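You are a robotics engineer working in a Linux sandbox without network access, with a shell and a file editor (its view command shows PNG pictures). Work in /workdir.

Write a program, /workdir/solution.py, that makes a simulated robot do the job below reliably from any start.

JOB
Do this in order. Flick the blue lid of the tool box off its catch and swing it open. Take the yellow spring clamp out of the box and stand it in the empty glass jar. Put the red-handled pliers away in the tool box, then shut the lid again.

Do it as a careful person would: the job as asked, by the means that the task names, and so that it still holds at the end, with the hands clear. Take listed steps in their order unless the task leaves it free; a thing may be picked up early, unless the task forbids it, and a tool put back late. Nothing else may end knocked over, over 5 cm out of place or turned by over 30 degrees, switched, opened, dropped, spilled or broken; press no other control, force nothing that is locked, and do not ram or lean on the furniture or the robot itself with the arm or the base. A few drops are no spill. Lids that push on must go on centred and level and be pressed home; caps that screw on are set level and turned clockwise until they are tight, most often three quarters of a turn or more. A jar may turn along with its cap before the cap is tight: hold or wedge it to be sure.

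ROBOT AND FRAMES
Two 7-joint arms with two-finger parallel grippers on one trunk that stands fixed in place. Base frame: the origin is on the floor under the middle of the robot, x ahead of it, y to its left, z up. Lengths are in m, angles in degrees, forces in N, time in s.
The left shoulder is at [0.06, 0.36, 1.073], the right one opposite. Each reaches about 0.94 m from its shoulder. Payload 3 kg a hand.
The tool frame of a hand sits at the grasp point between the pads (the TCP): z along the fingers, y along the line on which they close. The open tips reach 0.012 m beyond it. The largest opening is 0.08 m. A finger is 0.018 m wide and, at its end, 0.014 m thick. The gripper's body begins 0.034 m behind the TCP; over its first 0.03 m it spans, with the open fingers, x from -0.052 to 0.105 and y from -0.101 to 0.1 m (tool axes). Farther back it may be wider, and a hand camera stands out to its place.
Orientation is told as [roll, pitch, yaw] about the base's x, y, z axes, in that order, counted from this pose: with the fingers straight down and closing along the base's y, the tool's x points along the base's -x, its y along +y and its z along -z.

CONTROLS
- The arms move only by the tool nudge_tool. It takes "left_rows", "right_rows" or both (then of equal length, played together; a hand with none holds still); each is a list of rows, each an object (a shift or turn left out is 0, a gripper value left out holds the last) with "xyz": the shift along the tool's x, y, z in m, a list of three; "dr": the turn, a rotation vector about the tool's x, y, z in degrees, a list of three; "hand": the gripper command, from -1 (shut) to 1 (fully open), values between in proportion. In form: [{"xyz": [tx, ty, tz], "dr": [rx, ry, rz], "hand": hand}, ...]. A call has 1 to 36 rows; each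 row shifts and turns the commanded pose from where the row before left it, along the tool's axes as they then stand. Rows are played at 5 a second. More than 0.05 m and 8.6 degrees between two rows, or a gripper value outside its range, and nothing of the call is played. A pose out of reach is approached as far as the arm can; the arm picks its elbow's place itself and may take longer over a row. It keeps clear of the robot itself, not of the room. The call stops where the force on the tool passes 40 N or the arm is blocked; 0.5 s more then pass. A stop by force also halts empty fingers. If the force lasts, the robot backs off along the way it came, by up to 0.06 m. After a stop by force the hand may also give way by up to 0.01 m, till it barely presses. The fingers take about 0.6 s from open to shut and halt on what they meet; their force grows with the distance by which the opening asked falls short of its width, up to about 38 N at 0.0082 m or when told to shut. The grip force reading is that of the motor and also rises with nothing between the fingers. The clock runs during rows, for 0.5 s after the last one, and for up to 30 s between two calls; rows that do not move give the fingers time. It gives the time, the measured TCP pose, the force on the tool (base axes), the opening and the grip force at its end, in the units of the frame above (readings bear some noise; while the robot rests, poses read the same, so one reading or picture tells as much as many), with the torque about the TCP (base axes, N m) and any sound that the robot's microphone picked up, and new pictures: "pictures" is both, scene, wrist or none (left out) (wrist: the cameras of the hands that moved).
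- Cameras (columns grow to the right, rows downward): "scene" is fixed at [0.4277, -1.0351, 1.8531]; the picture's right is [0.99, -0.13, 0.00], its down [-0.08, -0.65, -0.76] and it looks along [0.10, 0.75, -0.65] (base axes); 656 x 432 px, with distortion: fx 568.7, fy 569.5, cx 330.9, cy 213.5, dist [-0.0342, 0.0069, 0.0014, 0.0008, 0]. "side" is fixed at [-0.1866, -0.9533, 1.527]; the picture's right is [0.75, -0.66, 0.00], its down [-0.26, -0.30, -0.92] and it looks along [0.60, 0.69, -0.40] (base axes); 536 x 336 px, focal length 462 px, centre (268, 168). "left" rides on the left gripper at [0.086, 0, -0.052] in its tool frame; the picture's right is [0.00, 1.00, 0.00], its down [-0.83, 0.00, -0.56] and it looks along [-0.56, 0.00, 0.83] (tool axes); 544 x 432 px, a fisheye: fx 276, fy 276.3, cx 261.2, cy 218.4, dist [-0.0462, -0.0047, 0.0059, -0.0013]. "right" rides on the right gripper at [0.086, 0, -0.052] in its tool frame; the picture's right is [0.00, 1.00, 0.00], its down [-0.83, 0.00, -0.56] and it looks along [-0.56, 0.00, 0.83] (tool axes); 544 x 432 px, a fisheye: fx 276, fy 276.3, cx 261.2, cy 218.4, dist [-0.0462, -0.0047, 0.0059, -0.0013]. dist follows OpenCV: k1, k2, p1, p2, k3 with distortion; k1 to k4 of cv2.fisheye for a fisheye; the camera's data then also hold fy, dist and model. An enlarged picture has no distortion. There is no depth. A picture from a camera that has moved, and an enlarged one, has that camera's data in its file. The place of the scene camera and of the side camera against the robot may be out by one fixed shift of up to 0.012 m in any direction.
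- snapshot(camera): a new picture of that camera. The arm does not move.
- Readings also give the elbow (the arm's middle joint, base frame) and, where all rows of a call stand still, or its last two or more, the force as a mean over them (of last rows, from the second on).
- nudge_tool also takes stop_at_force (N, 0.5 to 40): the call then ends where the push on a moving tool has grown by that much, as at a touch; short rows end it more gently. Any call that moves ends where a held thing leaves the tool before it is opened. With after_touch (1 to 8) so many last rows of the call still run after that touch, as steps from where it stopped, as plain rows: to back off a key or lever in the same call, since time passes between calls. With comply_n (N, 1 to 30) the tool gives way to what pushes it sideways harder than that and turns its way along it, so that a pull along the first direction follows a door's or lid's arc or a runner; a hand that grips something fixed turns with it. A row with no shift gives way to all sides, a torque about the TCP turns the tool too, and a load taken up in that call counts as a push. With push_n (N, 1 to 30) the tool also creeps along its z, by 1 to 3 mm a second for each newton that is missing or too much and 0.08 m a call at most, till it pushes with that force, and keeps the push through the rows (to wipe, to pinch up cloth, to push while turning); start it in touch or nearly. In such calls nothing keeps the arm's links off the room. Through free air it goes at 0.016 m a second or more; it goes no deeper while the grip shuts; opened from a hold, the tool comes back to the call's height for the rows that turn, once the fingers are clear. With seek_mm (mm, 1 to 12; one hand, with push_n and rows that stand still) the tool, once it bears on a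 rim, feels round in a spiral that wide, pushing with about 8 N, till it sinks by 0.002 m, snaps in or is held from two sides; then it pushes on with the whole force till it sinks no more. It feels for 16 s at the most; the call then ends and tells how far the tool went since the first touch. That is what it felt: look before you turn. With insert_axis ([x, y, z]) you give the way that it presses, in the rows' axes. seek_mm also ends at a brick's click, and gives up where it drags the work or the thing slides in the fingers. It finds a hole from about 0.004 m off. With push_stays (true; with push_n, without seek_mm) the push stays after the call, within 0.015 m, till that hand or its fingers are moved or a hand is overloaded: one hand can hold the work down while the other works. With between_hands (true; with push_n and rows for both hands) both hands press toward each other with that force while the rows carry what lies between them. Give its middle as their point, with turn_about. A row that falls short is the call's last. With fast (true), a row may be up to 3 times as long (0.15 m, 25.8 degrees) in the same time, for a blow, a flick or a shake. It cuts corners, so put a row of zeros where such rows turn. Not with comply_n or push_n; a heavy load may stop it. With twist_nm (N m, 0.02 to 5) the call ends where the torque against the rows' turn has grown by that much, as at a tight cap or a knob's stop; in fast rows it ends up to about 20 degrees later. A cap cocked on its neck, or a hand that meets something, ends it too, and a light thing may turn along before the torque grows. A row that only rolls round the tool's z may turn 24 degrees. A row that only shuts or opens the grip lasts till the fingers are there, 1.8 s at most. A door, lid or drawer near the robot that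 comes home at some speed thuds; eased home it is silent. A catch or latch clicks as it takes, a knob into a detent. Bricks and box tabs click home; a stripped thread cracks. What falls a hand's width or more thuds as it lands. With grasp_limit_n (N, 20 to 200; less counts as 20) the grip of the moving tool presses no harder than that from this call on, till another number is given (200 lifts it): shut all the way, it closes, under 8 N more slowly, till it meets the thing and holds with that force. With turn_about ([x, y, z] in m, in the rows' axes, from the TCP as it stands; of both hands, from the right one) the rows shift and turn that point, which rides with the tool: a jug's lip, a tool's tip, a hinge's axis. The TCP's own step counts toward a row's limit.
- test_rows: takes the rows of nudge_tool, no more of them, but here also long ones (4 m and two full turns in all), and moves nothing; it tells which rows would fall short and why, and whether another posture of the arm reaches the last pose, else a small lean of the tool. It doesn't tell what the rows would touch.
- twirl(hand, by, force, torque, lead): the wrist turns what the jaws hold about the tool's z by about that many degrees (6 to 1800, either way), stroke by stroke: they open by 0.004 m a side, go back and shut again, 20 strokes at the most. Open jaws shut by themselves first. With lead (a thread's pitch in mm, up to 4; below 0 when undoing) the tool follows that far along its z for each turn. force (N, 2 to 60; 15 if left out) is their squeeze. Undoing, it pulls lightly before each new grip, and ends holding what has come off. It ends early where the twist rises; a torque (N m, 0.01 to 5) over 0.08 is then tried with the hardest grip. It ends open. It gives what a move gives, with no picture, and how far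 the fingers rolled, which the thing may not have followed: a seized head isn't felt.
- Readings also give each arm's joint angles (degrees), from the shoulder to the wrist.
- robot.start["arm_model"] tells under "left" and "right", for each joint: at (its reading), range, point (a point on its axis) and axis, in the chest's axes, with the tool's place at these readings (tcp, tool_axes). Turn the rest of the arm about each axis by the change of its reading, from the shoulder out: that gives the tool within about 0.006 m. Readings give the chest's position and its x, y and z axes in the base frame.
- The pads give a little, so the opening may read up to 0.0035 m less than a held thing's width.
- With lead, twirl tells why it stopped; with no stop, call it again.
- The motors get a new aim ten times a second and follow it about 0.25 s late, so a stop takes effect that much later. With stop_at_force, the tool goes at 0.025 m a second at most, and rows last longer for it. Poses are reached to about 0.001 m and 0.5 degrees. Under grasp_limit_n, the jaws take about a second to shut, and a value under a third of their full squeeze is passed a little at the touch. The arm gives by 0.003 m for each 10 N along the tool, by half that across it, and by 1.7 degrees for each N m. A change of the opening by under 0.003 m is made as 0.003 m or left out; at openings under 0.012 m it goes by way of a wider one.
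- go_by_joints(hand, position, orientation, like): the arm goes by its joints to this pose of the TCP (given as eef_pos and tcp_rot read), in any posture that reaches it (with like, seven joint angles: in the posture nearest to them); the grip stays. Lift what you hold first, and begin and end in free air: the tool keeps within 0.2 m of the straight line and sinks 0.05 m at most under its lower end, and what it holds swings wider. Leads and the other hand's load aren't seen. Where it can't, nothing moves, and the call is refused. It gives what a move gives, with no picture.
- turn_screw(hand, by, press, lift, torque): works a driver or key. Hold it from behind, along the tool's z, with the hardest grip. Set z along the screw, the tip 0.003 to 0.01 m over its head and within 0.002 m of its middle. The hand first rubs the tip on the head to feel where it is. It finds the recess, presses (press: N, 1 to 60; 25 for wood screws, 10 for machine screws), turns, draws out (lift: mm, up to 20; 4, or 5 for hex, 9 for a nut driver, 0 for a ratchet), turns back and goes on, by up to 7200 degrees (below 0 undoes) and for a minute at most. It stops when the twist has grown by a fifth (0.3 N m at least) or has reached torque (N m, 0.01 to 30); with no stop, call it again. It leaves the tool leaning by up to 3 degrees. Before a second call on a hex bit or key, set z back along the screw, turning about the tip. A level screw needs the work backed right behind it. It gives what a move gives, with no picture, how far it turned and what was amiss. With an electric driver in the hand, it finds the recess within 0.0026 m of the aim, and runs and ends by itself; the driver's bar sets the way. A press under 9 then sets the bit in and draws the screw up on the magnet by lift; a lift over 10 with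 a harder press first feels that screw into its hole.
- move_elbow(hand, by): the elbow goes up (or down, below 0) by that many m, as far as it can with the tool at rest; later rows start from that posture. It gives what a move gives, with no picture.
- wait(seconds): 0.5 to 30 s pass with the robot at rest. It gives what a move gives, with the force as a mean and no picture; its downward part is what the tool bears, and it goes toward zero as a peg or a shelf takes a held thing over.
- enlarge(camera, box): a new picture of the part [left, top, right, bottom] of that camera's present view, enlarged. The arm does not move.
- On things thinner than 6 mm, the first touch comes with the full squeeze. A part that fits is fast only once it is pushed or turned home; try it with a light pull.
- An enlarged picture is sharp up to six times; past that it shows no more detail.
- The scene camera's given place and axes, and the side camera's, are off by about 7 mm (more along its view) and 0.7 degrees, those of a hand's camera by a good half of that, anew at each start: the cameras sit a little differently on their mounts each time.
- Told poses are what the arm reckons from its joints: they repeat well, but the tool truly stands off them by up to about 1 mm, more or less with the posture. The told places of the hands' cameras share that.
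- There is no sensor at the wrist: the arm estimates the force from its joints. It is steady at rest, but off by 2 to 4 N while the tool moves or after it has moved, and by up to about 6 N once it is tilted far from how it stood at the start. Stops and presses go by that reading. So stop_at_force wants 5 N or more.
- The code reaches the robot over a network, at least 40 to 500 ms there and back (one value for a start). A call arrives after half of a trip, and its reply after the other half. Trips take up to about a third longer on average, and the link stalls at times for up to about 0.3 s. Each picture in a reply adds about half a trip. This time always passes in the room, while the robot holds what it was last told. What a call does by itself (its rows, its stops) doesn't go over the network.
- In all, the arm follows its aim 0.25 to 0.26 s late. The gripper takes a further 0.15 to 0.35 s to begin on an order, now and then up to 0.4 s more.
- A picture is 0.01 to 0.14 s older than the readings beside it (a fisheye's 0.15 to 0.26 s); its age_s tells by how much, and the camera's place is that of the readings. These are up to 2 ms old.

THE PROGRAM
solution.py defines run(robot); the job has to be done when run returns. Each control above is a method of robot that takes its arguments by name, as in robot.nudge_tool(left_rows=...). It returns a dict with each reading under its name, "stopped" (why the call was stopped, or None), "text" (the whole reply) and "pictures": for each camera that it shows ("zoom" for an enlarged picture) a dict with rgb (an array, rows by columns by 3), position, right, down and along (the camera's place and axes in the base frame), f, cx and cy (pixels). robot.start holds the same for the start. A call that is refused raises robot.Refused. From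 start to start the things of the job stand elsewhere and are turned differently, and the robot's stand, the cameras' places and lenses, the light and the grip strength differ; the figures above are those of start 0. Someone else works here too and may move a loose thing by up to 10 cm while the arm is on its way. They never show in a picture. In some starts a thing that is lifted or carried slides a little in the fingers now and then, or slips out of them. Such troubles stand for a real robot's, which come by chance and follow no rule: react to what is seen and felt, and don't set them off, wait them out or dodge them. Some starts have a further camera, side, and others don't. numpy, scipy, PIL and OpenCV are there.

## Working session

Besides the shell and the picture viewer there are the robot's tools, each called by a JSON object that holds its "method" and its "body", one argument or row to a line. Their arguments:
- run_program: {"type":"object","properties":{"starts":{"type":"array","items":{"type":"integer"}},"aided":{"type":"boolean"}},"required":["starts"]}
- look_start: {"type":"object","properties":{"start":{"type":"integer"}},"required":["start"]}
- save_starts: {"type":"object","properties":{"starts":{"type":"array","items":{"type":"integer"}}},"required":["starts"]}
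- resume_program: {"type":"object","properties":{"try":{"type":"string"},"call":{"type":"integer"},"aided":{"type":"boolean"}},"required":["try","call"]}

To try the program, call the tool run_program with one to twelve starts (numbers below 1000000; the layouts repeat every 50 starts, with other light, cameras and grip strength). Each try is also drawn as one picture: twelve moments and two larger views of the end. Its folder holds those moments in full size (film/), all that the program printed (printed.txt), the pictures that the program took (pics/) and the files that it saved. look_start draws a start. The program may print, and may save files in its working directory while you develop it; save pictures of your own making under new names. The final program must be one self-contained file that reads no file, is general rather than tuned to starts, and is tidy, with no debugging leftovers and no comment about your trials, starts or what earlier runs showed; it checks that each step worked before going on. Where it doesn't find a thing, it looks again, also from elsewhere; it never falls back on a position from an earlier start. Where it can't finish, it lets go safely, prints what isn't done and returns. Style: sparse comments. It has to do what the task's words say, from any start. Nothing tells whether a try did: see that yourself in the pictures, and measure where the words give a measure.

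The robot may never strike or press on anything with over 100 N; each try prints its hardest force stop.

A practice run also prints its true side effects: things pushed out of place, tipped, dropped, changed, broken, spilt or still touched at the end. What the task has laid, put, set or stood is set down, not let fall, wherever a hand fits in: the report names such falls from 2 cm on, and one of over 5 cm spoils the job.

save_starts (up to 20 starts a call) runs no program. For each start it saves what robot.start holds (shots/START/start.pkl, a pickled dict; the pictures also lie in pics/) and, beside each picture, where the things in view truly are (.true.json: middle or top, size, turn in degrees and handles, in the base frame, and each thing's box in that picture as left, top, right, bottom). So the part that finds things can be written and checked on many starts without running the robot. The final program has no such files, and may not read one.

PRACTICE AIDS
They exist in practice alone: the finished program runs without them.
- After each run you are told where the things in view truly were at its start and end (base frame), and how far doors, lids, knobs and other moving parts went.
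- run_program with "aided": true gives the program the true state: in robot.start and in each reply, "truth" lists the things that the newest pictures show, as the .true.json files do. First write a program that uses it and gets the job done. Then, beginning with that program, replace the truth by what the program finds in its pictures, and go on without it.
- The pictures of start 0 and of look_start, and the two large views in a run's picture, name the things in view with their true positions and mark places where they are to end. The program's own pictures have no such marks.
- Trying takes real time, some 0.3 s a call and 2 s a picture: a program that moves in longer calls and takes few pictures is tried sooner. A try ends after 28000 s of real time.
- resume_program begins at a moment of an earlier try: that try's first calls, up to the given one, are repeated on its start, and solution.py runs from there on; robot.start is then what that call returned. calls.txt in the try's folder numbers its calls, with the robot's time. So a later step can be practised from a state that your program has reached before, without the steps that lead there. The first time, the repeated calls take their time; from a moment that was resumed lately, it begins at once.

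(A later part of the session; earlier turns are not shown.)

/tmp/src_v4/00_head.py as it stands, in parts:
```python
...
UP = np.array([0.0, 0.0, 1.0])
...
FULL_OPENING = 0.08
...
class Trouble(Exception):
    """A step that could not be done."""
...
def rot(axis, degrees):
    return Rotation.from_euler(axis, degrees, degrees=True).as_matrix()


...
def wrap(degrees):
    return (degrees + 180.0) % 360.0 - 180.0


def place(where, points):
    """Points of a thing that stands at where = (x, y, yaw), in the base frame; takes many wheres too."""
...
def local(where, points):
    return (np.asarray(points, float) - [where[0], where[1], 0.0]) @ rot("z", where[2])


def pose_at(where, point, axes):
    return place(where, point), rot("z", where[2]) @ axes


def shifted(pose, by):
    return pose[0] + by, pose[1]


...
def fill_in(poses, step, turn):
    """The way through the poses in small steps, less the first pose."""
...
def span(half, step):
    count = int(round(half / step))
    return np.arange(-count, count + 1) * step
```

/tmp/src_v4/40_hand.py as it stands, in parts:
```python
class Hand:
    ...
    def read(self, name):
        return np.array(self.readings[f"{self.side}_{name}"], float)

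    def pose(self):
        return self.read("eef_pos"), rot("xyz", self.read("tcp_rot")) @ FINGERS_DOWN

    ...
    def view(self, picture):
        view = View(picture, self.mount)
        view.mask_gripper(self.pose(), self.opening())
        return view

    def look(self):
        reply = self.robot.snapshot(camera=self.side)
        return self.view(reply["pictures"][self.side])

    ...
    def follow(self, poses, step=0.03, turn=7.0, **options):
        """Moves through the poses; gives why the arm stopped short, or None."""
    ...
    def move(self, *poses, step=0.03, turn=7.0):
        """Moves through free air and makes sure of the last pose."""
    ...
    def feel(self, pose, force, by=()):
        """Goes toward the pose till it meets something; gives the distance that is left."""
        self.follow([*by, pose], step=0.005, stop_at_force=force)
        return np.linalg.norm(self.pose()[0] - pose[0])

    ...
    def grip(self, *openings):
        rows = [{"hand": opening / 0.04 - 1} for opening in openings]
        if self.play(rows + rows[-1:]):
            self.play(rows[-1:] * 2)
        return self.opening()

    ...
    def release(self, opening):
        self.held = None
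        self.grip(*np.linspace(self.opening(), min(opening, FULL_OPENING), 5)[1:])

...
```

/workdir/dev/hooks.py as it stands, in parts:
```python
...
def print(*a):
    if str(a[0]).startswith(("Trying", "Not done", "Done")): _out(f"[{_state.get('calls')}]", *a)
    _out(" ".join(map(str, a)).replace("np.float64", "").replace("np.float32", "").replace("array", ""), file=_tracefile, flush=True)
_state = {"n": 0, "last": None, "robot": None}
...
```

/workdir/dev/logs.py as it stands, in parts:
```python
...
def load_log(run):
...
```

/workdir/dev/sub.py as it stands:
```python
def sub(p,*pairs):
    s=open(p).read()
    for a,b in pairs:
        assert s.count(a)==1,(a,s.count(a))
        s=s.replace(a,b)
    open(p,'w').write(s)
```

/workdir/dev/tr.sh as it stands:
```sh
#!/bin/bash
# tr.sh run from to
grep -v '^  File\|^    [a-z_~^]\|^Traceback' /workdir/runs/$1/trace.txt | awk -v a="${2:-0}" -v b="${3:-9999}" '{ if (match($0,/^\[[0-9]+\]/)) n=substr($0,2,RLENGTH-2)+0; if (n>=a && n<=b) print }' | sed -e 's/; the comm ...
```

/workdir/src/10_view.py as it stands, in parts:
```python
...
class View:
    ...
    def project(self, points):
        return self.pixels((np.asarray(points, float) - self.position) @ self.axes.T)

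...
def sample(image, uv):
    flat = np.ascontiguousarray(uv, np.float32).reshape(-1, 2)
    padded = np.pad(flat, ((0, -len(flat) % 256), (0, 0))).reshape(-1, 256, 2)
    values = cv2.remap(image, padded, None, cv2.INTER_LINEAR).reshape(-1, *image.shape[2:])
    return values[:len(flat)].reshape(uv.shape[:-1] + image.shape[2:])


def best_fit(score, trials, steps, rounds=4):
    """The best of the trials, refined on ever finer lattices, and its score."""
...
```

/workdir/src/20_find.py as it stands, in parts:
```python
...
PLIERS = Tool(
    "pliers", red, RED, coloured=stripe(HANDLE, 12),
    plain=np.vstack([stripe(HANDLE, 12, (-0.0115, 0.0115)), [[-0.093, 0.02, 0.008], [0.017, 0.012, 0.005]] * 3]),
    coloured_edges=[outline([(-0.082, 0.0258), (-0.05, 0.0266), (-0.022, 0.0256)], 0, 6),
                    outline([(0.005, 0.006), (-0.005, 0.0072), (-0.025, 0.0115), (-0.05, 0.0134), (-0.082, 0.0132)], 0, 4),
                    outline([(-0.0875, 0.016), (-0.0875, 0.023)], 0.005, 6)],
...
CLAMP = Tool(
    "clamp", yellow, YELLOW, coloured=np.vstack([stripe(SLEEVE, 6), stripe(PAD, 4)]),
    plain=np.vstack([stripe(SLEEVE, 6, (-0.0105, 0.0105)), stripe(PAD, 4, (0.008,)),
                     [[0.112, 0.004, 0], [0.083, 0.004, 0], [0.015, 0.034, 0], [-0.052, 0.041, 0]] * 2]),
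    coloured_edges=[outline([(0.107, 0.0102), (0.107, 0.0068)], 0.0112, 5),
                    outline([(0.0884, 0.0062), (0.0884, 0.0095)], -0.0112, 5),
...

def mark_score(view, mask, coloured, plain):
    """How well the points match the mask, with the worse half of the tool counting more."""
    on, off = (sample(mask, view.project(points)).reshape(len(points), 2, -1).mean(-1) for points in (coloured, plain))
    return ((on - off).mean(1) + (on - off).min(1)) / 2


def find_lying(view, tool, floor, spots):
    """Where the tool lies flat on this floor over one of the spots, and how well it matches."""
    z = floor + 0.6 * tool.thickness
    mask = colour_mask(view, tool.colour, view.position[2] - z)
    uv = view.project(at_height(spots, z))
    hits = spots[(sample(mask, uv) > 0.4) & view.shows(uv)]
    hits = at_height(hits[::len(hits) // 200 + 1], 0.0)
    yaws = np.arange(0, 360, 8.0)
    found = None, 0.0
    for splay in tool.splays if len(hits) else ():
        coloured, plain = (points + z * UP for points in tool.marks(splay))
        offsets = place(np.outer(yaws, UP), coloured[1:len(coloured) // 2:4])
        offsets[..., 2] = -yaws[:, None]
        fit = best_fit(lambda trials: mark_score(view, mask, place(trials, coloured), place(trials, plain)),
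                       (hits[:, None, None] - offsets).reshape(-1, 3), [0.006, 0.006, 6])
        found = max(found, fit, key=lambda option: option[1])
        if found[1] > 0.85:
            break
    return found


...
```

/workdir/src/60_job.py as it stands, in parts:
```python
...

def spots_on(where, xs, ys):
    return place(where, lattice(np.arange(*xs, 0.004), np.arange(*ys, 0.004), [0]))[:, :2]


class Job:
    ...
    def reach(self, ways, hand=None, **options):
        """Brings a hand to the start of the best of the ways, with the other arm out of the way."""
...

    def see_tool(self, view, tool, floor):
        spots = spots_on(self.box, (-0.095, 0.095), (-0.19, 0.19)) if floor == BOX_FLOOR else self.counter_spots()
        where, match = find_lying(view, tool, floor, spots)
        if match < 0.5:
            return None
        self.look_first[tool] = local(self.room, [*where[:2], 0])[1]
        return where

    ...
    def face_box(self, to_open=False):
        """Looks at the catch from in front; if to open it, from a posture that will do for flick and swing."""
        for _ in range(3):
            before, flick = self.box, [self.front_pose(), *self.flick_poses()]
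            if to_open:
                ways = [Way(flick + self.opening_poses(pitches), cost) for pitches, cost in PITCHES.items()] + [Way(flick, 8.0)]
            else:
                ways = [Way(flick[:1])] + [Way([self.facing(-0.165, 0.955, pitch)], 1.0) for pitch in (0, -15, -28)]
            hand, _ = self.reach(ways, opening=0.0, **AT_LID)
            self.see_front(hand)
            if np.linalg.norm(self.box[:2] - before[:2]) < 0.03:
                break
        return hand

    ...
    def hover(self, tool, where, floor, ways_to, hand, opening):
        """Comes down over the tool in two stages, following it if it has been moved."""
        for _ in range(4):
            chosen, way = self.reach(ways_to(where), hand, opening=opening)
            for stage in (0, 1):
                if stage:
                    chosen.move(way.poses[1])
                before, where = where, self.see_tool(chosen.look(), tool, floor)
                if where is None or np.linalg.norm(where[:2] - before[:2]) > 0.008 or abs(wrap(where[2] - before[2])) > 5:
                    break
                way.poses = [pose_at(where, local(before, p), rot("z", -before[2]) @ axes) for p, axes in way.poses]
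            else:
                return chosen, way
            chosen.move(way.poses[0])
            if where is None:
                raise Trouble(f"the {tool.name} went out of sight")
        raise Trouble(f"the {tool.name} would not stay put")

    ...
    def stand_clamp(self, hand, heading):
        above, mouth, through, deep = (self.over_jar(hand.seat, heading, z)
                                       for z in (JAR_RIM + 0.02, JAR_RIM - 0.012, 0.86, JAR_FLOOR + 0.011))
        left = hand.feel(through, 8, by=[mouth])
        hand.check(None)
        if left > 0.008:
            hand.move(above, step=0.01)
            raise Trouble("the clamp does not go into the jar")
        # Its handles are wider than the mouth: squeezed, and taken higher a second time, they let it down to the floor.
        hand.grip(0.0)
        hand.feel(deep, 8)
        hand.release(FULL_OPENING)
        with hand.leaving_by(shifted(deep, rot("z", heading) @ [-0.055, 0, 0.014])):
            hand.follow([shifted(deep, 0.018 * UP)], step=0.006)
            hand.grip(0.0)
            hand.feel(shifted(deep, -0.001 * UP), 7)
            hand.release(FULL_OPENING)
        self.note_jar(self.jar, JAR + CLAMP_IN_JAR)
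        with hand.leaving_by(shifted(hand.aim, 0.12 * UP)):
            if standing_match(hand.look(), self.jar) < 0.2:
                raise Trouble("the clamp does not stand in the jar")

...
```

View /workdir/runs/037_start36/film.png

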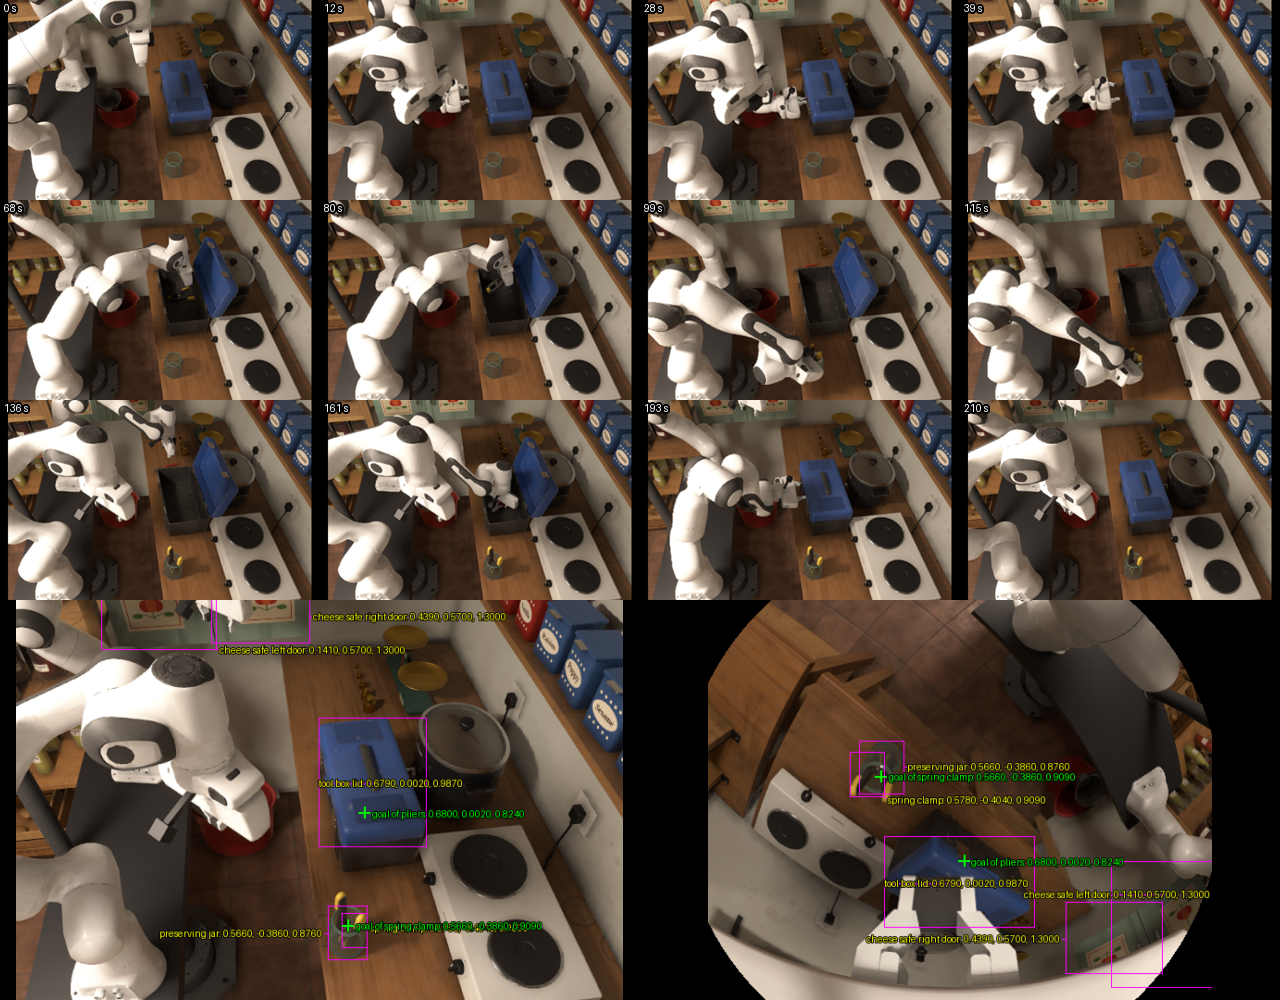

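```bash
cd /workdir; cp -r src /tmp/src_v5; cat dev/sub.py; cat > /tmp/e.py <<'E'
exec(open('/workdir/dev/sub.py').read())
sub('src/40_hand.py',
('''        """Goes toward the pose till it meets something; gives the distance that is left."""
        self.follow([*by, pose], step=0.005, stop_at_force=force)
''','''        """Goes toward the pose, slowly at the end, till it meets something; gives the distance that is left."""
        way = [self.aim, *fill_in([self.aim, *by, pose], 0.005, 7.0)]
        self.follow(way[1:-3] + fill_in(way[-4:], 0.0025, 7.0), stop_at_force=force)
'''))
sub('src/20_find.py',
('''def mark_score(view, mask, coloured, plain):
    """How well the points match the mask, with the worse half of the tool counting more."""
    on, off = (sample(mask, view.project(points)).reshape(len(points), 2, -1).mean(-1) for points in (coloured, plain))
    return ((on - off).mean(1) + (on - off).min(1)) / 2
''','''def mark_score(view, mask, coloured, plain, in_sight=1.0):
    """How well the points match the mask, with the worse half of the tool counting more."""
    def share(points):
        uv = view.project(points).reshape(len(points), 2, -1, 2)
        colour = sample(mask, uv)
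        return colour.mean(-1) / np.maximum(np.maximum(sample(view.open, uv), colour).mean(-1), in_sight)

    match = share(coloured) - share(plain)
    return (match.mean(1) + match.min(1)) / 2
'''),
('''def find_lying(view, tool, floor, spots):
    """Where the tool lies flat on this floor over one of the spots, and how well it matches."""
''','''def find_lying(view, tool, floor, spots, yaw=None):
    """Where the tool lies flat on this floor over one of the spots, and how well it matches.

    If its yaw is about known, half of the tool may be out of sight."""
'''),
('''    yaws = np.arange(0, 360, 8.0)
''','''    yaws, in_sight = (np.arange(0, 360, 8.0), 1.0) if yaw is None else (yaw + span(16, 8.0), 0.5)
'''),
('''        fit = best_fit(lambda trials: mark_score(view, mask, place(trials, coloured), place(trials, plain)),
''','''        fit = best_fit(lambda trials: mark_score(view, mask, place(trials, coloured), place(trials, plain), in_sight),
'''))
sub('src/60_job.py',
('''def spots_on(where, xs, ys):''','''def same_place(a, b):
    return np.linalg.norm(a[:2] - b[:2]) < 0.008 and abs(wrap(a[2] - b[2])) < 5


def spots_on(where, xs, ys):'''),
('''    def see_tool(self, view, tool, floor):
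''','''    def see_tool(self, view, tool, floor, yaw=None):
'''),
('find_lying(view, tool, floor, spots)','find_lying(view, tool, floor, spots, yaw)'),
('''        for _ in range(4):
            chosen, way = self.reach(ways_to(where), hand, opening=opening)
            for stage in (0, 1):
                if stage:
                    chosen.move(way.poses[1])
                before, where = where, self.see_tool(chosen.look(), tool, floor)
                if where is None or np.linalg.norm(where[:2] - before[:2]) > 0.008 or abs(wrap(where[2] - before[2])) > 5:
                    break
                way.poses = [pose_at(where, local(before, p), rot("z", -before[2]) @ axes) for p, axes in way.poses]
            else:
                return chosen, way
            chosen.move(way.poses[0])
            if where is None:
                raise Trouble(f"the {tool.name} went out of sight")
        raise''','''        for _ in range(5):
            chosen, way = self.reach(ways_to(where), hand, opening=opening)
            planned, where = where, self.see_tool(chosen.look(), tool, floor)
            if where is None:
                raise Trouble(f"the {tool.name} went out of sight")
            if same_place(planned, where):
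                chosen.move(carried(way.poses[1], planned, where))
                close = self.see_tool(chosen.look(), tool, floor, where[2])
                if close is not None and same_place(where, close):
                    way.poses = [carried(pose, planned, close) for pose in way.poses]
                    return chosen, way
                chosen.move(way.poses[0])
        raise'''),
('''            hand.follow([shifted(deep, 0.018 * UP)], step=0.006)
            hand.grip(0.0)
            hand.feel(shifted(deep, -0.001 * UP), 7)
            hand.release(FULL_OPENING)
''','''            for _ in range(3):
                hand.follow([shifted(deep, 0.018 * UP)], step=0.006)
                hand.grip(0.0)
                left = hand.feel(shifted(deep, -0.001 * UP), 7)
                hand.release(FULL_OPENING)
                if left > 0.0025:
                    break
'''),
('squeezed, and taken higher a second time, they let it down to the floor.','squeezed, and then taken higher, they let it down till it bears.'))
sub('src/00_head.py',
('''def shifted(pose, by):''','''def carried(pose, before, after):
    """The pose, moved along with a thing from one place to another."""
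    return pose_at(after, local(before, pose[0]), rot("z", -before[2]) @ pose[1])


def shifted(pose, by):'''))
E
python /tmp/e.py && dev/build.sh
cat > /tmp/a.py <<'E'
exec(open('/workdir/dev/logs.py').read())
rows=[]
for d in sorted(glob.glob('/workdir/runs/03[1267]_*')):
    try: V,C=load_log(d)
    except Exception as ex: continue
    L=[e for e in C if e[0]=='find_lying']
    for a,b in zip(L,L[1:]):
        v=V[b[1]]
        if b[1]!=a[1]+1 or a[2][0]!=b[2][0] or a[3][0] is None or v.pose[0][2]>0.91: continue
        tool=CLAMP if b[2][0]=='clamp' else PLIERS
        w,m=find_lying(v,tool,b[2][1],b[2][2],a[3][0][2])
        if w is None: print(d,b[1],None); continue
        old=b[3][0]
        f=lambda x: local(a[3][0],[*x[:2],0])[:2].round(4).tolist()+[round(wrap(x[2]-a[3][0][2]),1)] if x is not None else None
        print(d[-11:],b[1],tool.name,'old',f(old),round(float(b[3][1]),2),'new',f(w),round(float(m),2))
E
python /tmp/a.py | sed 's/np.float64//g' > /tmp/o.txt; wc -l /tmp/o.txt; python - <<'E'
import re
for l in open('/tmp/o.txt'):
    n=[float(x) for x in re.findall(r'-?\d+\.\d+(?:e-?\d+)?',l)]
    if len(n)!=8 or max(abs(n[0]-n[4]),abs(n[1]-n[5]))>0.001 or abs(n[2]-n[6])>1 or min(n[3],n[7])<0.75: print(l,end='')
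E
```

```text
def sub(p,*pairs):
    s=open(p).read()
    for a,b in pairs:
        assert s.count(a)==1,(a,s.count(a))
        s=s.replace(a,b)
    open(p,'w').write(s)
1637 solution.py
87 /tmp/o.txt
/031_start9 9 clamp old [-0.0047, -0.0014, (0.4)] 0.66 new [0.0021, -0.0014, (0.4)] 0.75
032_start11 9 clamp old [-0.0025, -0.0016, (0.1)] 0.79 new [0.0007, -0.0017, (0.0)] 0.84
032_start15 10 clamp old [-0.0033, -0.0006, (-0.2)] 0.8 new [0.0002, -0.0004, (0.4)] 0.88
036_start21 9 clamp old [0.0003, -0.0005, (0.5)] 0.93 new [0.0014, -0.0007, (0.4)] 0.93
036_start23 9 clamp old [0.0013, -0.0011, (1.1)] 0.52 new [0.0013, -0.001, (1.5)] 0.76
037_start33 9 clamp old [-0.006, -0.001, (1.1)] 0.49 new [0.0018, -0.0011, (0.0)] 0.77
037_start33 12 clamp old [0.002, -0.0003, (0.8)] 0.44 new [0.0023, -0.0003, (0.4)] 0.76
037_start33 15 clamp old [-0.0014, 0.0001, (0.8)] 0.67 new [0.0004, -0.0001, (0.4)] 0.84
037_start36 10 clamp old [-0.0013, -0.0003, (0.4)] 0.6 new [0.002, -0.0004, (0.0)] 0.79
037_start37 9 clamp old [-0.0021, -0.0015, (0.5)] 0.57 new [0.0007, -0.0018, (-0.2)] 0.71
```

{"method": "run_program", "body": {
  "starts": [39,40,41,42,44,46,47,48,49],
  "aided": true
}}

```text
start 39: the program ran to its end; ended at 190 s after 97 calls; force stops 0; side effects: none; picture: runs/038_start39/film.png
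truly, at the start (base frame, m): tool box lid middle [0.629, 0.0, 0.987], turned to -0.0 degrees (shut 0.0, open 105.0); preserving jar middle [0.586, -0.492, 0.876], turned -155.0 degrees; pliers middle [0.549, 0.349, 0.828], turned 2.0 degrees; cheese safe right door middle [0.389, 0.57, 1.3], turned to 0.0 degrees (shut 0.0, open 95.0)
truly, at the end (base frame, m): tool box lid middle [0.63, 0.0, 0.987], turned to -0.0 degrees (shut 0.0, open 105.0); spring clamp middle [0.599, -0.51, 0.905], turned -49.0 degrees; preserving jar middle [0.586, -0.492, 0.876], turned -155.0 degrees; pliers middle [0.629, -0.005, 0.832], turned -42.0 degrees; cheese safe right door middle [0.389, 0.57, 1.3], turned to 0.0 degrees (shut 0.0, open 95.0)
truly, parts that move: tool box lid turns from 0 (shut) to 105 (open) degrees: -0 at the start, -0 to 105 on the way, -0 at the end; cheese safe right door turns from 0 (shut) to 95 (open) degrees: 0 at the start, 0 to 0 on the way, 0 at the end; jam table spoon drawer slides from 0 (shut) to 352 (open) mm: 0 at the start, 0 to 0 on the way, 0 at the end; left hot plate heat dial turns from 210 (shut) to 0 (open) degrees: 210 at the start, 210 to 210 on the way, 210 at the end; jam table lid drawer slides from 0 (shut) to 352 (open) mm: 0 at the start, 0 to 0 on the way, 0 at the end; raisins tin lid turns from 0 (shut) to 105 (open) degrees: -0 at the start, -0 to -0 on the way, -0 at the end; vanilla tin lid turns from 0 (shut) to 105 (open) degrees: -0 at the start, -0 to -0 on the way, -0 at the end; poppy tin lid turns from 0 (shut) to 105 (open) degrees: -0 at the start, -0 to -0 on the way, -0 at the end
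[97] Done.

start 40: the program ran to its end; ended at 194 s after 102 calls; force stops 0; side effects: none; picture: runs/038_start40/film.png
truly, at the start (base frame, m): tool box lid middle [0.679, 0.0, 0.987], turned to -0.0 degrees (shut 0.0, open 105.0); preserving jar middle [0.659, -0.283, 0.876], turned -71.0 degrees; pliers middle [0.602, 0.497, 0.828], turned -7.0 degrees; cheese safe right door middle [0.439, 0.57, 1.3], turned to 0.0 degrees (shut 0.0, open 95.0)
truly, at the end (base frame, m): tool box lid middle [0.68, -0.001, 0.987], turned to -0.0 degrees (shut 0.0, open 105.0); spring clamp middle [0.676, -0.3, 0.904], turned -52.0 degrees; preserving jar middle [0.66, -0.285, 0.876], turned -69.0 degrees; pliers middle [0.679, -0.006, 0.832], turned -34.0 degrees; cheese safe right door middle [0.439, 0.57, 1.3], turned to 0.0 degrees (shut 0.0, open 95.0)
truly, parts that move: tool box lid turns from 0 (shut) to 105 (open) degrees: -0 at the start, -0 to 105 on the way, -0 at the end; cheese safe right door turns from 0 (shut) to 95 (open) degrees: 0 at the start, 0 to 0 on the way, 0 at the end; cheese safe left door turns from 0 (shut) to 95 (open) degrees: 0 at the start, 0 to 0 on the way, 0 at the end; left hot plate heat dial turns from 210 (shut) to 0 (open) degrees: 210 at the start, 210 to 210 on the way, 210 at the end; raisins tin lid turns from 0 (shut) to 105 (open) degrees: -0 at the start, -0 to -0 on the way, -0 at the end; vanilla tin lid turns from 0 (shut) to 105 (open) degrees: -0 at the start, -0 to -0 on the way, -0 at the end; poppy tin lid turns from 0 (shut) to 105 (open) degrees: -0 at the start, -0 to -0 on the way, -0 at the end; slow cooker heat dial turns from 210 (shut) to 0 (open) degrees: 210 at the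 start, 210 to 210 on the way, 210 at the end
[102] Done.

start 41: the program ran to its end; ended at 200 s after 98 calls; force stops 0; side effects: none; picture: runs/038_start41/film.png
truly, at the start (base frame, m): tool box lid middle [0.729, 0.0, 0.987], turned to -0.0 degrees (shut 0.0, open 105.0); preserving jar middle [0.668, -0.339, 0.876], turned -8.0 degrees; pliers middle [0.703, 0.368, 0.828], turned -24.0 degrees; cheese safe right door middle [0.489, 0.57, 1.3], turned to 0.0 degrees (shut 0.0, open 95.0)
truly, at the end (base frame, m): tool box lid middle [0.729, -0.002, 0.987], turned to -0.0 degrees (shut 0.0, open 105.0); spring clamp middle [0.683, -0.355, 0.904], turned -32.0 degrees; preserving jar middle [0.667, -0.341, 0.876], turned -6.0 degrees; pliers middle [0.727, -0.007, 0.832], turned -42.0 degrees; cheese safe left door middle [0.191, 0.57, 1.3], turned to 0.0 degrees (shut 0.0, open 95.0); cheese safe right door middle [0.489, 0.57, 1.3], turned to 0.0 degrees (shut 0.0, open 95.0)
truly, parts that move: tool box lid turns from 0 (shut) to 105 (open) degrees: -0 at the start, -0 to 105 on the way, -0 at the end; cheese safe right door turns from 0 (shut) to 95 (open) degrees: 0 at the start, 0 to 0 on the way, 0 at the end; cheese safe left door turns from 0 (shut) to 95 (open) degrees: 0 at the start, 0 to 0 on the way, 0 at the end; slow cooker heat dial turns from 210 (shut) to 0 (open) degrees: 210 at the start, 210 to 210 on the way, 210 at the end; jam table spoon drawer slides from 0 (shut) to 352 (open) mm: 0 at the start, 0 to 0 on the way, 0 at the end; left hot plate heat dial turns from 210 (shut) to 0 (open) degrees: 210 at the start, 210 to 210 on the way, 210 at the end; jam table lid drawer slides from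 0 (shut) to 352 (open) mm: 0 at the start, 0 to 0 on the way, 0 at the end; raisins tin lid turns from 0 (shut) to 105 (open) degrees: -0 at the start, -0 to -0 on the way, -0 at the end
[98] Done.

start 42: the program ran to its end; ended at 196 s after 101 calls; force stops 0; side effects: none; picture: runs/038_start42/film.png
truly, at the start (base frame, m): tool box lid middle [0.679, 0.0, 0.987], turned to -0.0 degrees (shut 0.0, open 105.0); preserving jar middle [0.647, -0.442, 0.876], turned 107.0 degrees; pliers middle [0.665, 0.454, 0.828], turned 41.0 degrees; cheese safe right door middle [0.439, 0.57, 1.3], turned to 0.0 degrees (shut 0.0, open 95.0)
truly, at the end (base frame, m): tool box lid middle [0.681, -0.001, 0.987], turned to -0.0 degrees (shut 0.0, open 105.0); spring clamp middle [0.631, -0.454, 0.904], turned -149.0 degrees; preserving jar middle [0.648, -0.44, 0.876], turned 107.0 degrees; pliers middle [0.695, -0.007, 0.832], turned 42.0 degrees; cheese safe right door middle [0.439, 0.57, 1.3], turned to 0.0 degrees (shut 0.0, open 95.0)
truly, parts that move: tool box lid turns from 0 (shut) to 105 (open) degrees: -0 at the start, -0 to 105 on the way, -0 at the end; cheese safe right door turns from 0 (shut) to 95 (open) degrees: 0 at the start, 0 to 0 on the way, 0 at the end; cheese safe left door turns from 0 (shut) to 95 (open) degrees: 0 at the start, 0 to 0 on the way, 0 at the end; slow cooker heat dial turns from 210 (shut) to 0 (open) degrees: 210 at the start, 210 to 210 on the way, 210 at the end; jam table spoon drawer slides from 0 (shut) to 352 (open) mm: 0 at the start, 0 to 0 on the way, 0 at the end; left hot plate heat dial turns from 210 (shut) to 0 (open) degrees: 210 at the start, 210 to 210 on the way,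 210 at the end; jam table lid drawer slides from 0 (shut) to 352 (open) mm: 0 at the start, 0 to 0 on the way, 0 at the end; raisins tin lid turns from 0 (shut) to 105 (open) degrees: -0 at the start, -0 to -0 on the way, -0 at the end
[101] Done.

start 44: the program ran to its end; ended at 221 s after 111 calls; force stops 0; side effects: none; picture: runs/038_start44/film.png
truly, at the start (base frame, m): tool box lid middle [0.629, 0.05, 0.987], turned to -0.0 degrees (shut 0.0, open 105.0); preserving jar middle [0.557, -0.238, 0.876], turned 2.0 degrees; pliers middle [0.506, 0.362, 0.828], turned -70.0 degrees; cheese safe right door middle [0.389, 0.62, 1.3], turned to 0.0 degrees (shut 0.0, open 95.0)
truly, at the end (base frame, m): tool box lid middle [0.63, 0.046, 0.987], turned to -0.0 degrees (shut 0.0, open 105.0); spring clamp middle [0.573, -0.254, 0.905], turned -48.0 degrees; preserving jar middle [0.557, -0.24, 0.876], turned 4.0 degrees; pliers middle [0.646, 0.048, 0.832], turned 45.0 degrees; tool box top [0.631, 0.046, 0.824], turned -89.0 degrees; cheese safe right door middle [0.389, 0.62, 1.3], turned to 0.0 degrees (shut 0.0, open 95.0)
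truly, parts that move: tool box lid turns from 0 (shut) to 105 (open) degrees: -0 at the start, -0 to 105 on the way, -0 at the end; cheese safe right door turns from 0 (shut) to 95 (open) degrees: 0 at the start, 0 to 0 on the way, 0 at the end; jam table spoon drawer slides from 0 (shut) to 352 (open) mm: 0 at the start, 0 to 0 on the way, 0 at the end; left hot plate heat dial turns from 210 (shut) to 0 (open) degrees: 210 at the start, 210 to 210 on the way, 210 at the end; jam table lid drawer slides from 0 (shut) to 352 (open) mm: 0 at the start, 0 to 0 on the way, 0 at the end; raisins tin lid turns from 0 (shut) to 105 (open) degrees: -0 at the start, -0 to -0 on the way, -0 at the end; vanilla tin lid turns from 0 (shut) to 105 (open) degrees: -0 at the start, -0 to -0 on the way, -0 at the end; poppy tin lid turns from 0 (shut) to 105 (open) degrees: -0 at the start, -0 to -0 on the way, -0 at the end
[69] Trying to put the pliers in the box: the fingers missed the pliers.
[111] Done.

start 46: the program ran to its end; ended at 181 s after 93 calls; force stops 0; side effects: none; picture: runs/038_start46/film.png
truly, at the start (base frame, m): tool box lid middle [0.679, 0.0, 0.987], turned to -0.0 degrees (shut 0.0, open 105.0); preserving jar middle [0.631, -0.475, 0.876], turned 20.0 degrees; pliers middle [0.613, 0.353, 0.828], turned 41.0 degrees; cheese safe right door middle [0.439, 0.57, 1.3], turned to 0.0 degrees (shut 0.0, open 95.0)
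truly, at the end (base frame, m): tool box lid middle [0.678, 0.0, 0.987], turned to -0.0 degrees (shut 0.0, open 105.0); spring clamp middle [0.641, -0.494, 0.904], turned -48.0 degrees; preserving jar middle [0.629, -0.476, 0.876], turned 20.0 degrees; pliers middle [0.683, -0.007, 0.832], turned 42.0 degrees; tool box top [0.679, 0.0, 0.824], turned -89.0 degrees; cheese safe right door middle [0.439, 0.57, 1.3], turned to 0.0 degrees (shut 0.0, open 95.0)
truly, parts that move: tool box lid turns from 0 (shut) to 105 (open) degrees: -0 at the start, -0 to 105 on the way, -0 at the end; cheese safe right door turns from 0 (shut) to 95 (open) degrees: 0 at the start, 0 to 0 on the way, 0 at the end; cheese safe left door turns from 0 (shut) to 95 (open) degrees: 0 at the start, 0 to 0 on the way, 0 at the end; slow cooker heat dial turns from 210 (shut) to 0 (open) degrees: 210 at the start, 210 to 210 on the way, 210 at the end; jam table spoon drawer slides from 0 (shut) to 352 (open) mm: 0 at the start, 0 to 0 on the way, 0 at the end; left hot plate heat dial turns from 210 (shut) to 0 (open) degrees: 210 at the start, 210 to 210 on the way, 210 at the end; jam table lid drawer slides from 0 (shut) to 352 (open) mm: 0 at the start, 0 to 0 on the way, 0 at the end; raisins tin lid turns from 0 (shut) to 105 (open) degrees: -0 at the start, -0 to -0 on the way, -0 at the end
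[93] Done.

start 47: the program ran to its end; ended at 185 s after 103 calls; force stops 0; side effects: none; picture: runs/038_start47/film.png
truly, at the start (base frame, m): tool box lid middle [0.679, 0.0, 0.987], turned to -0.0 degrees (shut 0.0, open 105.0); preserving jar middle [0.636, -0.385, 0.876], turned 108.0 degrees; pliers middle [0.629, 0.408, 0.828], turned 58.0 degrees; cheese safe right door middle [0.439, 0.57, 1.3], turned to 0.0 degrees (shut 0.0, open 95.0)
truly, at the end (base frame, m): tool box lid middle [0.681, 0.0, 0.987], turned to -0.0 degrees (shut 0.0, open 105.0); spring clamp middle [0.646, -0.403, 0.905], turned -74.0 degrees; preserving jar middle [0.635, -0.384, 0.876], turned 104.0 degrees; pliers middle [0.684, -0.007, 0.832], turned -42.0 degrees; cheese safe right door middle [0.439, 0.57, 1.3], turned to 0.0 degrees (shut 0.0, open 95.0); cheese safe left door middle [0.141, 0.57, 1.3], turned to 0.0 degrees (shut 0.0, open 95.0)
truly, parts that move: tool box lid turns from 0 (shut) to 105 (open) degrees: -0 at the start, -0 to 104.8 on the way, -0 at the end; cheese safe right door turns from 0 (shut) to 95 (open) degrees: 0 at the start, 0 to 0 on the way, 0 at the end; cheese safe left door turns from 0 (shut) to 95 (open) degrees: 0 at the start, 0 to 0 on the way, 0 at the end; jam table spoon drawer slides from 0 (shut) to 352 (open) mm: 0 at the start, 0 to 0 on the way, 0 at the end; left hot plate heat dial turns from 210 (shut) to 0 (open) degrees: 210 at the start, 210 to 210 on the way, 210 at the end; jam table lid drawer slides from 0 (shut) to 352 (open) mm: 0 at the start, 0 to 0 on the way, 0 at the end; raisins tin lid turns from 0 (shut) to 105 (open) degrees: -0 at the start, -0 to -0 on the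 way, -0 at the end; vanilla tin lid turns from 0 (shut) to 105 (open) degrees: -0 at the start, -0 to -0 on the way, -0 at the end
[103] Done.

start 48: the program ran to its end; ended at 232 s after 108 calls; force stops 0; side effects: none; picture: runs/038_start48/film.png
truly, at the start (base frame, m): tool box lid middle [0.679, 0.0, 0.987], turned to -0.0 degrees (shut 0.0, open 105.0); preserving jar middle [0.557, -0.341, 0.876], turned -29.0 degrees; pliers middle [0.631, 0.464, 0.828], turned -161.0 degrees; cheese safe right door middle [0.439, 0.57, 1.3], turned to 0.0 degrees (shut 0.0, open 95.0)
truly, at the end (base frame, m): tool box lid middle [0.679, -0.001, 0.987], turned to -0.0 degrees (shut 0.0, open 105.0); spring clamp middle [0.568, -0.36, 0.905], turned -48.0 degrees; preserving jar middle [0.557, -0.342, 0.876], turned -28.0 degrees; pliers middle [0.69, 0.0, 0.832], turned 130.0 degrees; tool box top [0.68, -0.001, 0.824], turned -90.0 degrees; cheese safe right door middle [0.439, 0.57, 1.3], turned to 0.0 degrees (shut 0.0, open 95.0); cheese safe left door middle [0.141, 0.57, 1.3], turned to 0.0 degrees (shut 0.0, open 95.0); wheel of hard cheese middle [0.26, 0.69, 1.096], turned -180.0 degrees
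truly, parts that move: tool box lid turns from 0 (shut) to 105 (open) degrees: -0 at the start, -0 to 105 on the way, -0 at the end; cheese safe right door turns from 0 (shut) to 95 (open) degrees: 0 at the start, 0 to 0 on the way, 0 at the end; cheese safe left door turns from 0 (shut) to 95 (open) degrees: 0 at the start, 0 to 0 on the way, 0 at the end; jam table spoon drawer slides from 0 (shut) to 352 (open) mm: 0 at the start, 0 to 0 on the way, 0 at the end; left hot plate heat dial turns from 210 (shut) to 0 (open) degrees: 210 at the start, 210 to 210 on the way, 210 at the end; jam table lid drawer slides from 0 (shut) to 352 (open) mm: 0 at the start, 0 to 0 on the way, 0 at the end; raisins tin lid turns from 0 (shut) to 105 (open) degrees: -0 at the start, -0 to -0 on the way, -0 at the end; vanilla tin lid turns from 0 (shut) to 105 (open) degrees: -0 at the start, -0 to -0 on the way, -0 at the end
[108] Done.

start 49: the program ran to its end; ended at 187 s after 95 calls; force stops 0; side effects: none; picture: runs/038_start49/film.png
truly, at the start (base frame, m): tool box lid middle [0.679, 0.0, 0.987], turned to -0.0 degrees (shut 0.0, open 105.0); preserving jar middle [0.589, -0.289, 0.876], turned 164.0 degrees; pliers middle [0.651, 0.345, 0.828], turned 91.0 degrees; cheese safe right door middle [0.439, 0.57, 1.3], turned to 0.0 degrees (shut 0.0, open 95.0)
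truly, at the end (base frame, m): tool box lid middle [0.679, 0.0, 0.987], turned to -0.0 degrees (shut 0.0, open 105.0); spring clamp middle [0.604, -0.306, 0.904], turned -56.0 degrees; preserving jar middle [0.589, -0.292, 0.876], turned 159.0 degrees; pliers middle [0.688, -0.008, 0.832], turned 43.0 degrees; tool box top [0.68, 0.0, 0.824], turned -90.0 degrees; cheese safe right door middle [0.439, 0.57, 1.3], turned to 0.0 degrees (shut 0.0, open 95.0); cheese safe left door middle [0.141, 0.57, 1.3], turned to 0.0 degrees (shut 0.0, open 95.0)
truly, parts that move: tool box lid turns from 0 (shut) to 105 (open) degrees: -0 at the start, -0 to 105 on the way, -0 at the end; cheese safe right door turns from 0 (shut) to 95 (open) degrees: 0 at the start, 0 to 0 on the way, 0 at the end; jam table spoon drawer slides from 0 (shut) to 352 (open) mm: 0 at the start, 0 to 0 on the way, 0 at the end; left hot plate heat dial turns from 210 (shut) to 0 (open) degrees: 210 at the start, 210 to 210 on the way, 210 at the end; cheese safe left door turns from 0 (shut) to 95 (open) degrees: 0 at the start, 0 to 0 on the way, 0 at the end; jam table lid drawer slides from 0 (shut) to 352 (open) mm: 0 at the start, 0 to 0 on the way, 0 at the end; raisins tin lid turns from 0 (shut) to 105 (open) degrees: -0 at the start, -0 to -0 on the way, -0 at the end; vanilla tin lid turns from 0 (shut) to 105 (open) degrees: -0 at the start, -0 to -0 on the way, -0 at the end
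[95] Done.
```

```bash
cd /workdir; W=170 dev/tr.sh 036_start18 72 86 | grep -v travel; echo; W=170 dev/tr.sh 036_start25 66 92 | grep -v travel
```

```text
[72] go_by left t=117.3 [0.5043, 0.4596, 0.9374] [0.4, 44.2, -145.6] F [-3.0, -3.2, 0.2] op 0.0799 0.0 q [86, 34, -82, 144, 143, 2, 88]
[73] look left 
 > find_lying 17 ['pliers'] (([ 0.5878, 0.5143, 213.75 ]), (0.97635865))
[74] nudge left t=118.8 [0.5877, 0.5145, 0.8865] [0.1, 44.0, -146.2] F [-3.8, -0.6, 0.7] op 0.0799 0.1 q [57, 44, -62, 128, 138, 9, 92]
[75] look left pliers: [0.565, 0.472, 0.828] yaw=-122.0 tilt=1 foot=[0.818, 0.837]
 > find_lying 18 ['pliers'] (([ 0.5844, 0.5099, 215.25 ]), (0.9891268))
[76] nudge left t=120.1 [0.5843, 0.5104, 0.8649] [0.2, 44.1, -144.5] F [-2.1, -1.0, 0.3] op 0.0799 0.0 q [57, 48, -60, 128, 143, 10, 92]
[77] nudge left t=121.8 [0.5852, 0.5102, 0.8374] [0.5, 44.1, -144.4] F [-0.7, -2.3, 3.4] op 0.0799 0.1 q [56, 52, -58, 127, 146, 12, 92]
[78] nudge left t=123.7 [0.5844, 0.5103, 0.8383] [-0.2, 44.0, -144.8] F [-3.8, -3.5, 3.7] op 0.0562 33.6 q [56, 52, -58, 127, 146, 12, 92]
[79] nudge left t=125.3 [0.5843, 0.5104, 0.8383] [-0.2, 44.1, -144.8] F [-1.7, -1.9, 0.1] op 0.0799 0.1 q [56, 52, -58, 127, 146, 12, 92]
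[80] nudge left t=128.2 [0.5052, 0.4543, 0.9374] [-0.2, 44.1, -144.8] F [-2.1, -1.1, -0.4] op 0.0799 0.0 q [86, 34, -80, 143, 144, 0, 88]
Trying to put the pliers in the box: the fingers missed the pliers.
== stow_pliers
== locate
[81] go_by left t=131.3 [0.5625, 0.4242, 0.9808] [-36.6, 31.1, 147.3] F [-2.1, -1.8, -2.8] op 0.0799 0.1 q [94, 46, -87, 144, 117, 16, 70]
[82] go_by left t=132.7 [0.5655, 0.3735, 1.0022] [-37.4, -3.8, 108.9] F [-1.0, -0.1, 0.3] op 0.0799 0.0 q [102, 60, -94, 146, 88, 33, 54]
[83] go_by left t=134.0 [0.5928, 0.4281, 1.0555] [-24.3, -22.3, 98.9] F [0.1, -3.7, 0.2] op 0.0799 0.1 q [90, 69, -101, 135, 65, 50, 49]
[84] go_by left t=135.3 [0.5685, 0.4991, 1.1202] [-0.1, -40.0, 90.2] F [2.2, -3.5, 0.5] op 0.0799 0.1 q [78, 77, -107, 124, 43, 67, 45]
[85] look left pliers: [0.556, 0.49, 0.828] yaw=-133.0 tilt=1 foot=[0.818, 0.837]
 > find_lying 19 ['pliers'] (([ 0.5291, 0.5312, 213.75 ]), (0.07259188))
[86] nudge left t=139.5 [0.569, 0.3785, 1.1202] [0.0, -0.1, 0.0] F [0.9, -0.4, -1.1] op 0.0799 0.1 q [94, 36, -110, 119, 35, 77, -29]

[66] go_by left t=113.5 [0.6096, 0.4773, 0.9679] [-0.3, -20.0, 96.3] F [1.3, -1.4, 0.6] op 0.08 0.0 q [-111, -59, 94, 121, 46, 59, 57]
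[67] look left 
 > find_lying 16 ['pliers'] (([ 0.6075, 0.5217, 96. ]), (0.9525314))
[68] nudge left t=115.0 [0.6074, 0.5212, 0.8868] [0.0, -20.0, 95.9] F [1.1, 0.2, 1.8] op 0.08 0.1 q [-121, -61, 105, 121, 53, 50, 52]
[69] look left 
 > find_lying 17 ['pliers'] (([ 0.6061, 0.5241, 96.375 ]), (0.95168245))
[70] nudge left t=116.2 [0.6062, 0.5238, 0.8645] [-0.1, -20.0, 96.5] F [1.8, 0.3, 0.4] op 0.08 0.1 q [-122, -62, 108, 121, 55, 48, 52]
[71] nudge left t=117.9 [0.6059, 0.5239, 0.8364] [0.0, -20.0, 96.5] F [1.5, -0.2, 1.6] op 0.08 0.1 q [-124, -64, 111, 120, 57, 46, 52]
[72] nudge left t=120.0 [0.606, 0.5239, 0.8365] [0.0, -19.9, 96.5] F [1.5, -0.3, 1.6] op 0.0484 28.1 q [-124, -64, 111, 120, 57, 46, 52]
[73] nudge left t=122.3 [0.6101, 0.4846, 0.9551] [-0.3, -19.9, 96.6] F [0.4, 0.4, -0.6] op 0.0308 0.0 q [-113, -58, 96, 121, 47, 58, 57] stopped in row 10 (left hand): th
Trying to put the pliers in the box: the pliers slipped out of the fingers.
== stow_pliers
== locate
[74] nudge left t=126.1 [0.62, 0.5001, 1.1193] [0.1, -40.0, 89.8] F [2.2, 0.2, 2.8] op 0.0 19.7 q [-107, -65, 80, 115, 31, 62, 55]
[75] look left pliers: [0.618, 0.5, 0.828] yaw=86.0 tilt=1 foot=[0.818, 0.837]
 > find_lying 18 ['pliers'] (None, 0.0)
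[76] nudge left t=130.3 [0.5604, 0.3802, 1.1184] [-0.1, -0.1, -0.2] F [1.4, 1.6, -0.2] op 0.0 19.6 q [-74, -26, 64, 122, 24, 72, -21]
[77] look left 
 > find_lying 19 ['pliers'] (([ 0.6086, 0.5032, 85.75 ]), (0.9419904))
== hover
[78] nudge left t=134.8 [0.6063, 0.4672, 0.9698] [-0.1, -14.8, 86.0] F [0.6, 0.3, -0.3] op 0.0 19.1 q [-110, -48, 96, 124, 43, 54, 49]
[79] nudge left t=136.3 [0.6062, 0.4665, 0.9694] [0.0, -14.9, 86.0] F [-0.7, -0.1, 0.5] op 0.08 0.0 q [-110, -48, 96, 124, 43, 54, 49]
[80] look left 
 > find_lying 20 ['pliers'] (([ 0.6108, 0.5018, 86.125 ]), (0.96944535))
[81] nudge left t=137.9 [0.6111, 0.5011, 0.885] [0.0, -14.9, 86.0] F [1.5, 0.1, -0.6] op 0.08 0.0 q [-122, -51, 109, 123, 50, 45, 44]
[82] look left pliers: [0.618, 0.498, 0.828] yaw=85.0 tilt=1 foot=[0.818, 0.837]
 > find_lying 21 ['pliers'] (([ 0.6108, 0.5041, 86.125 ]), (0.9621626))
[83] nudge left t=139.8 [0.6112, 0.5033, 0.863] [0.0, -14.9, 86.0] F [1.3, -1.0, 0.1] op 0.08 0.0 q [-124, -52, 112, 123, 52, 43, 43]
[84] nudge left t=141.7 [0.6117, 0.5027, 0.8445] [-0.6, -15.0, 86.2] F [1.2, -1.2, 0.7] op 0.08 0.1 q [-126, -54, 115, 122, 54, 41, 42] stopped in row 6 (left hand): the 
[85] nudge left t=144.3 [0.6088, 0.4688, 0.9703] [0.2, -14.9, 86.0] F [-0.1, 0.1, 0.1] op 0.08 0.2 q [-110, -48, 96, 123, 42, 54, 49]
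Trying to put the pliers in the box: the fingers landed on the pliers.
== stow_pliers
== locate
[86] nudge left t=147.7 [0.6217, 0.5016, 1.1187] [0.9, -40.0, 89.5] F [2.6, -1.5, 0.4] op 0.08 0.0 q [-107, -60, 81, 115, 26, 61, 58]
[87] nudge left t=148.5 [0.62, 0.5002, 1.1198] [0.0, -40.0, 90.0] F [2.6, -0.4, 1.6] op 0.08 0.1 q [-106, -61, 81, 115, 27, 60, 58]
[88] look left pliers: [0.623, 0.439, 0.828] yaw=62.0 tilt=1 foot=[0.818, 0.837]
 > find_lying 22 ['pliers'] (None, 0.0)
[89] nudge left t=152.7 [0.5599, 0.3798, 1.1195] [-0.2, -0.2, 0.0] F [0.2, 1.7, -0.8] op 0.08 0.0 q [-71, -23, 61, 122, 22, 71, -19]
[90] look left 
 > find_lying 23 ['pliers'] (([ 0.6093, 0.4511, 53.75 ]), (0.94562554))
== hover
[91] nudge left t=156.6 [0.6024, 0.4409, 0.9743] [-0.1, -5.2, 54.1] F [0.0, -2.9, 0.2] op 0.08 0.0 q [-111, -27, 101, 126, 31, 48, 25]
[92] look left 
 > find_lying 24 ['pliers'] (([ 0.6111, 0.4508, 53. ]), (0.9724018))
```

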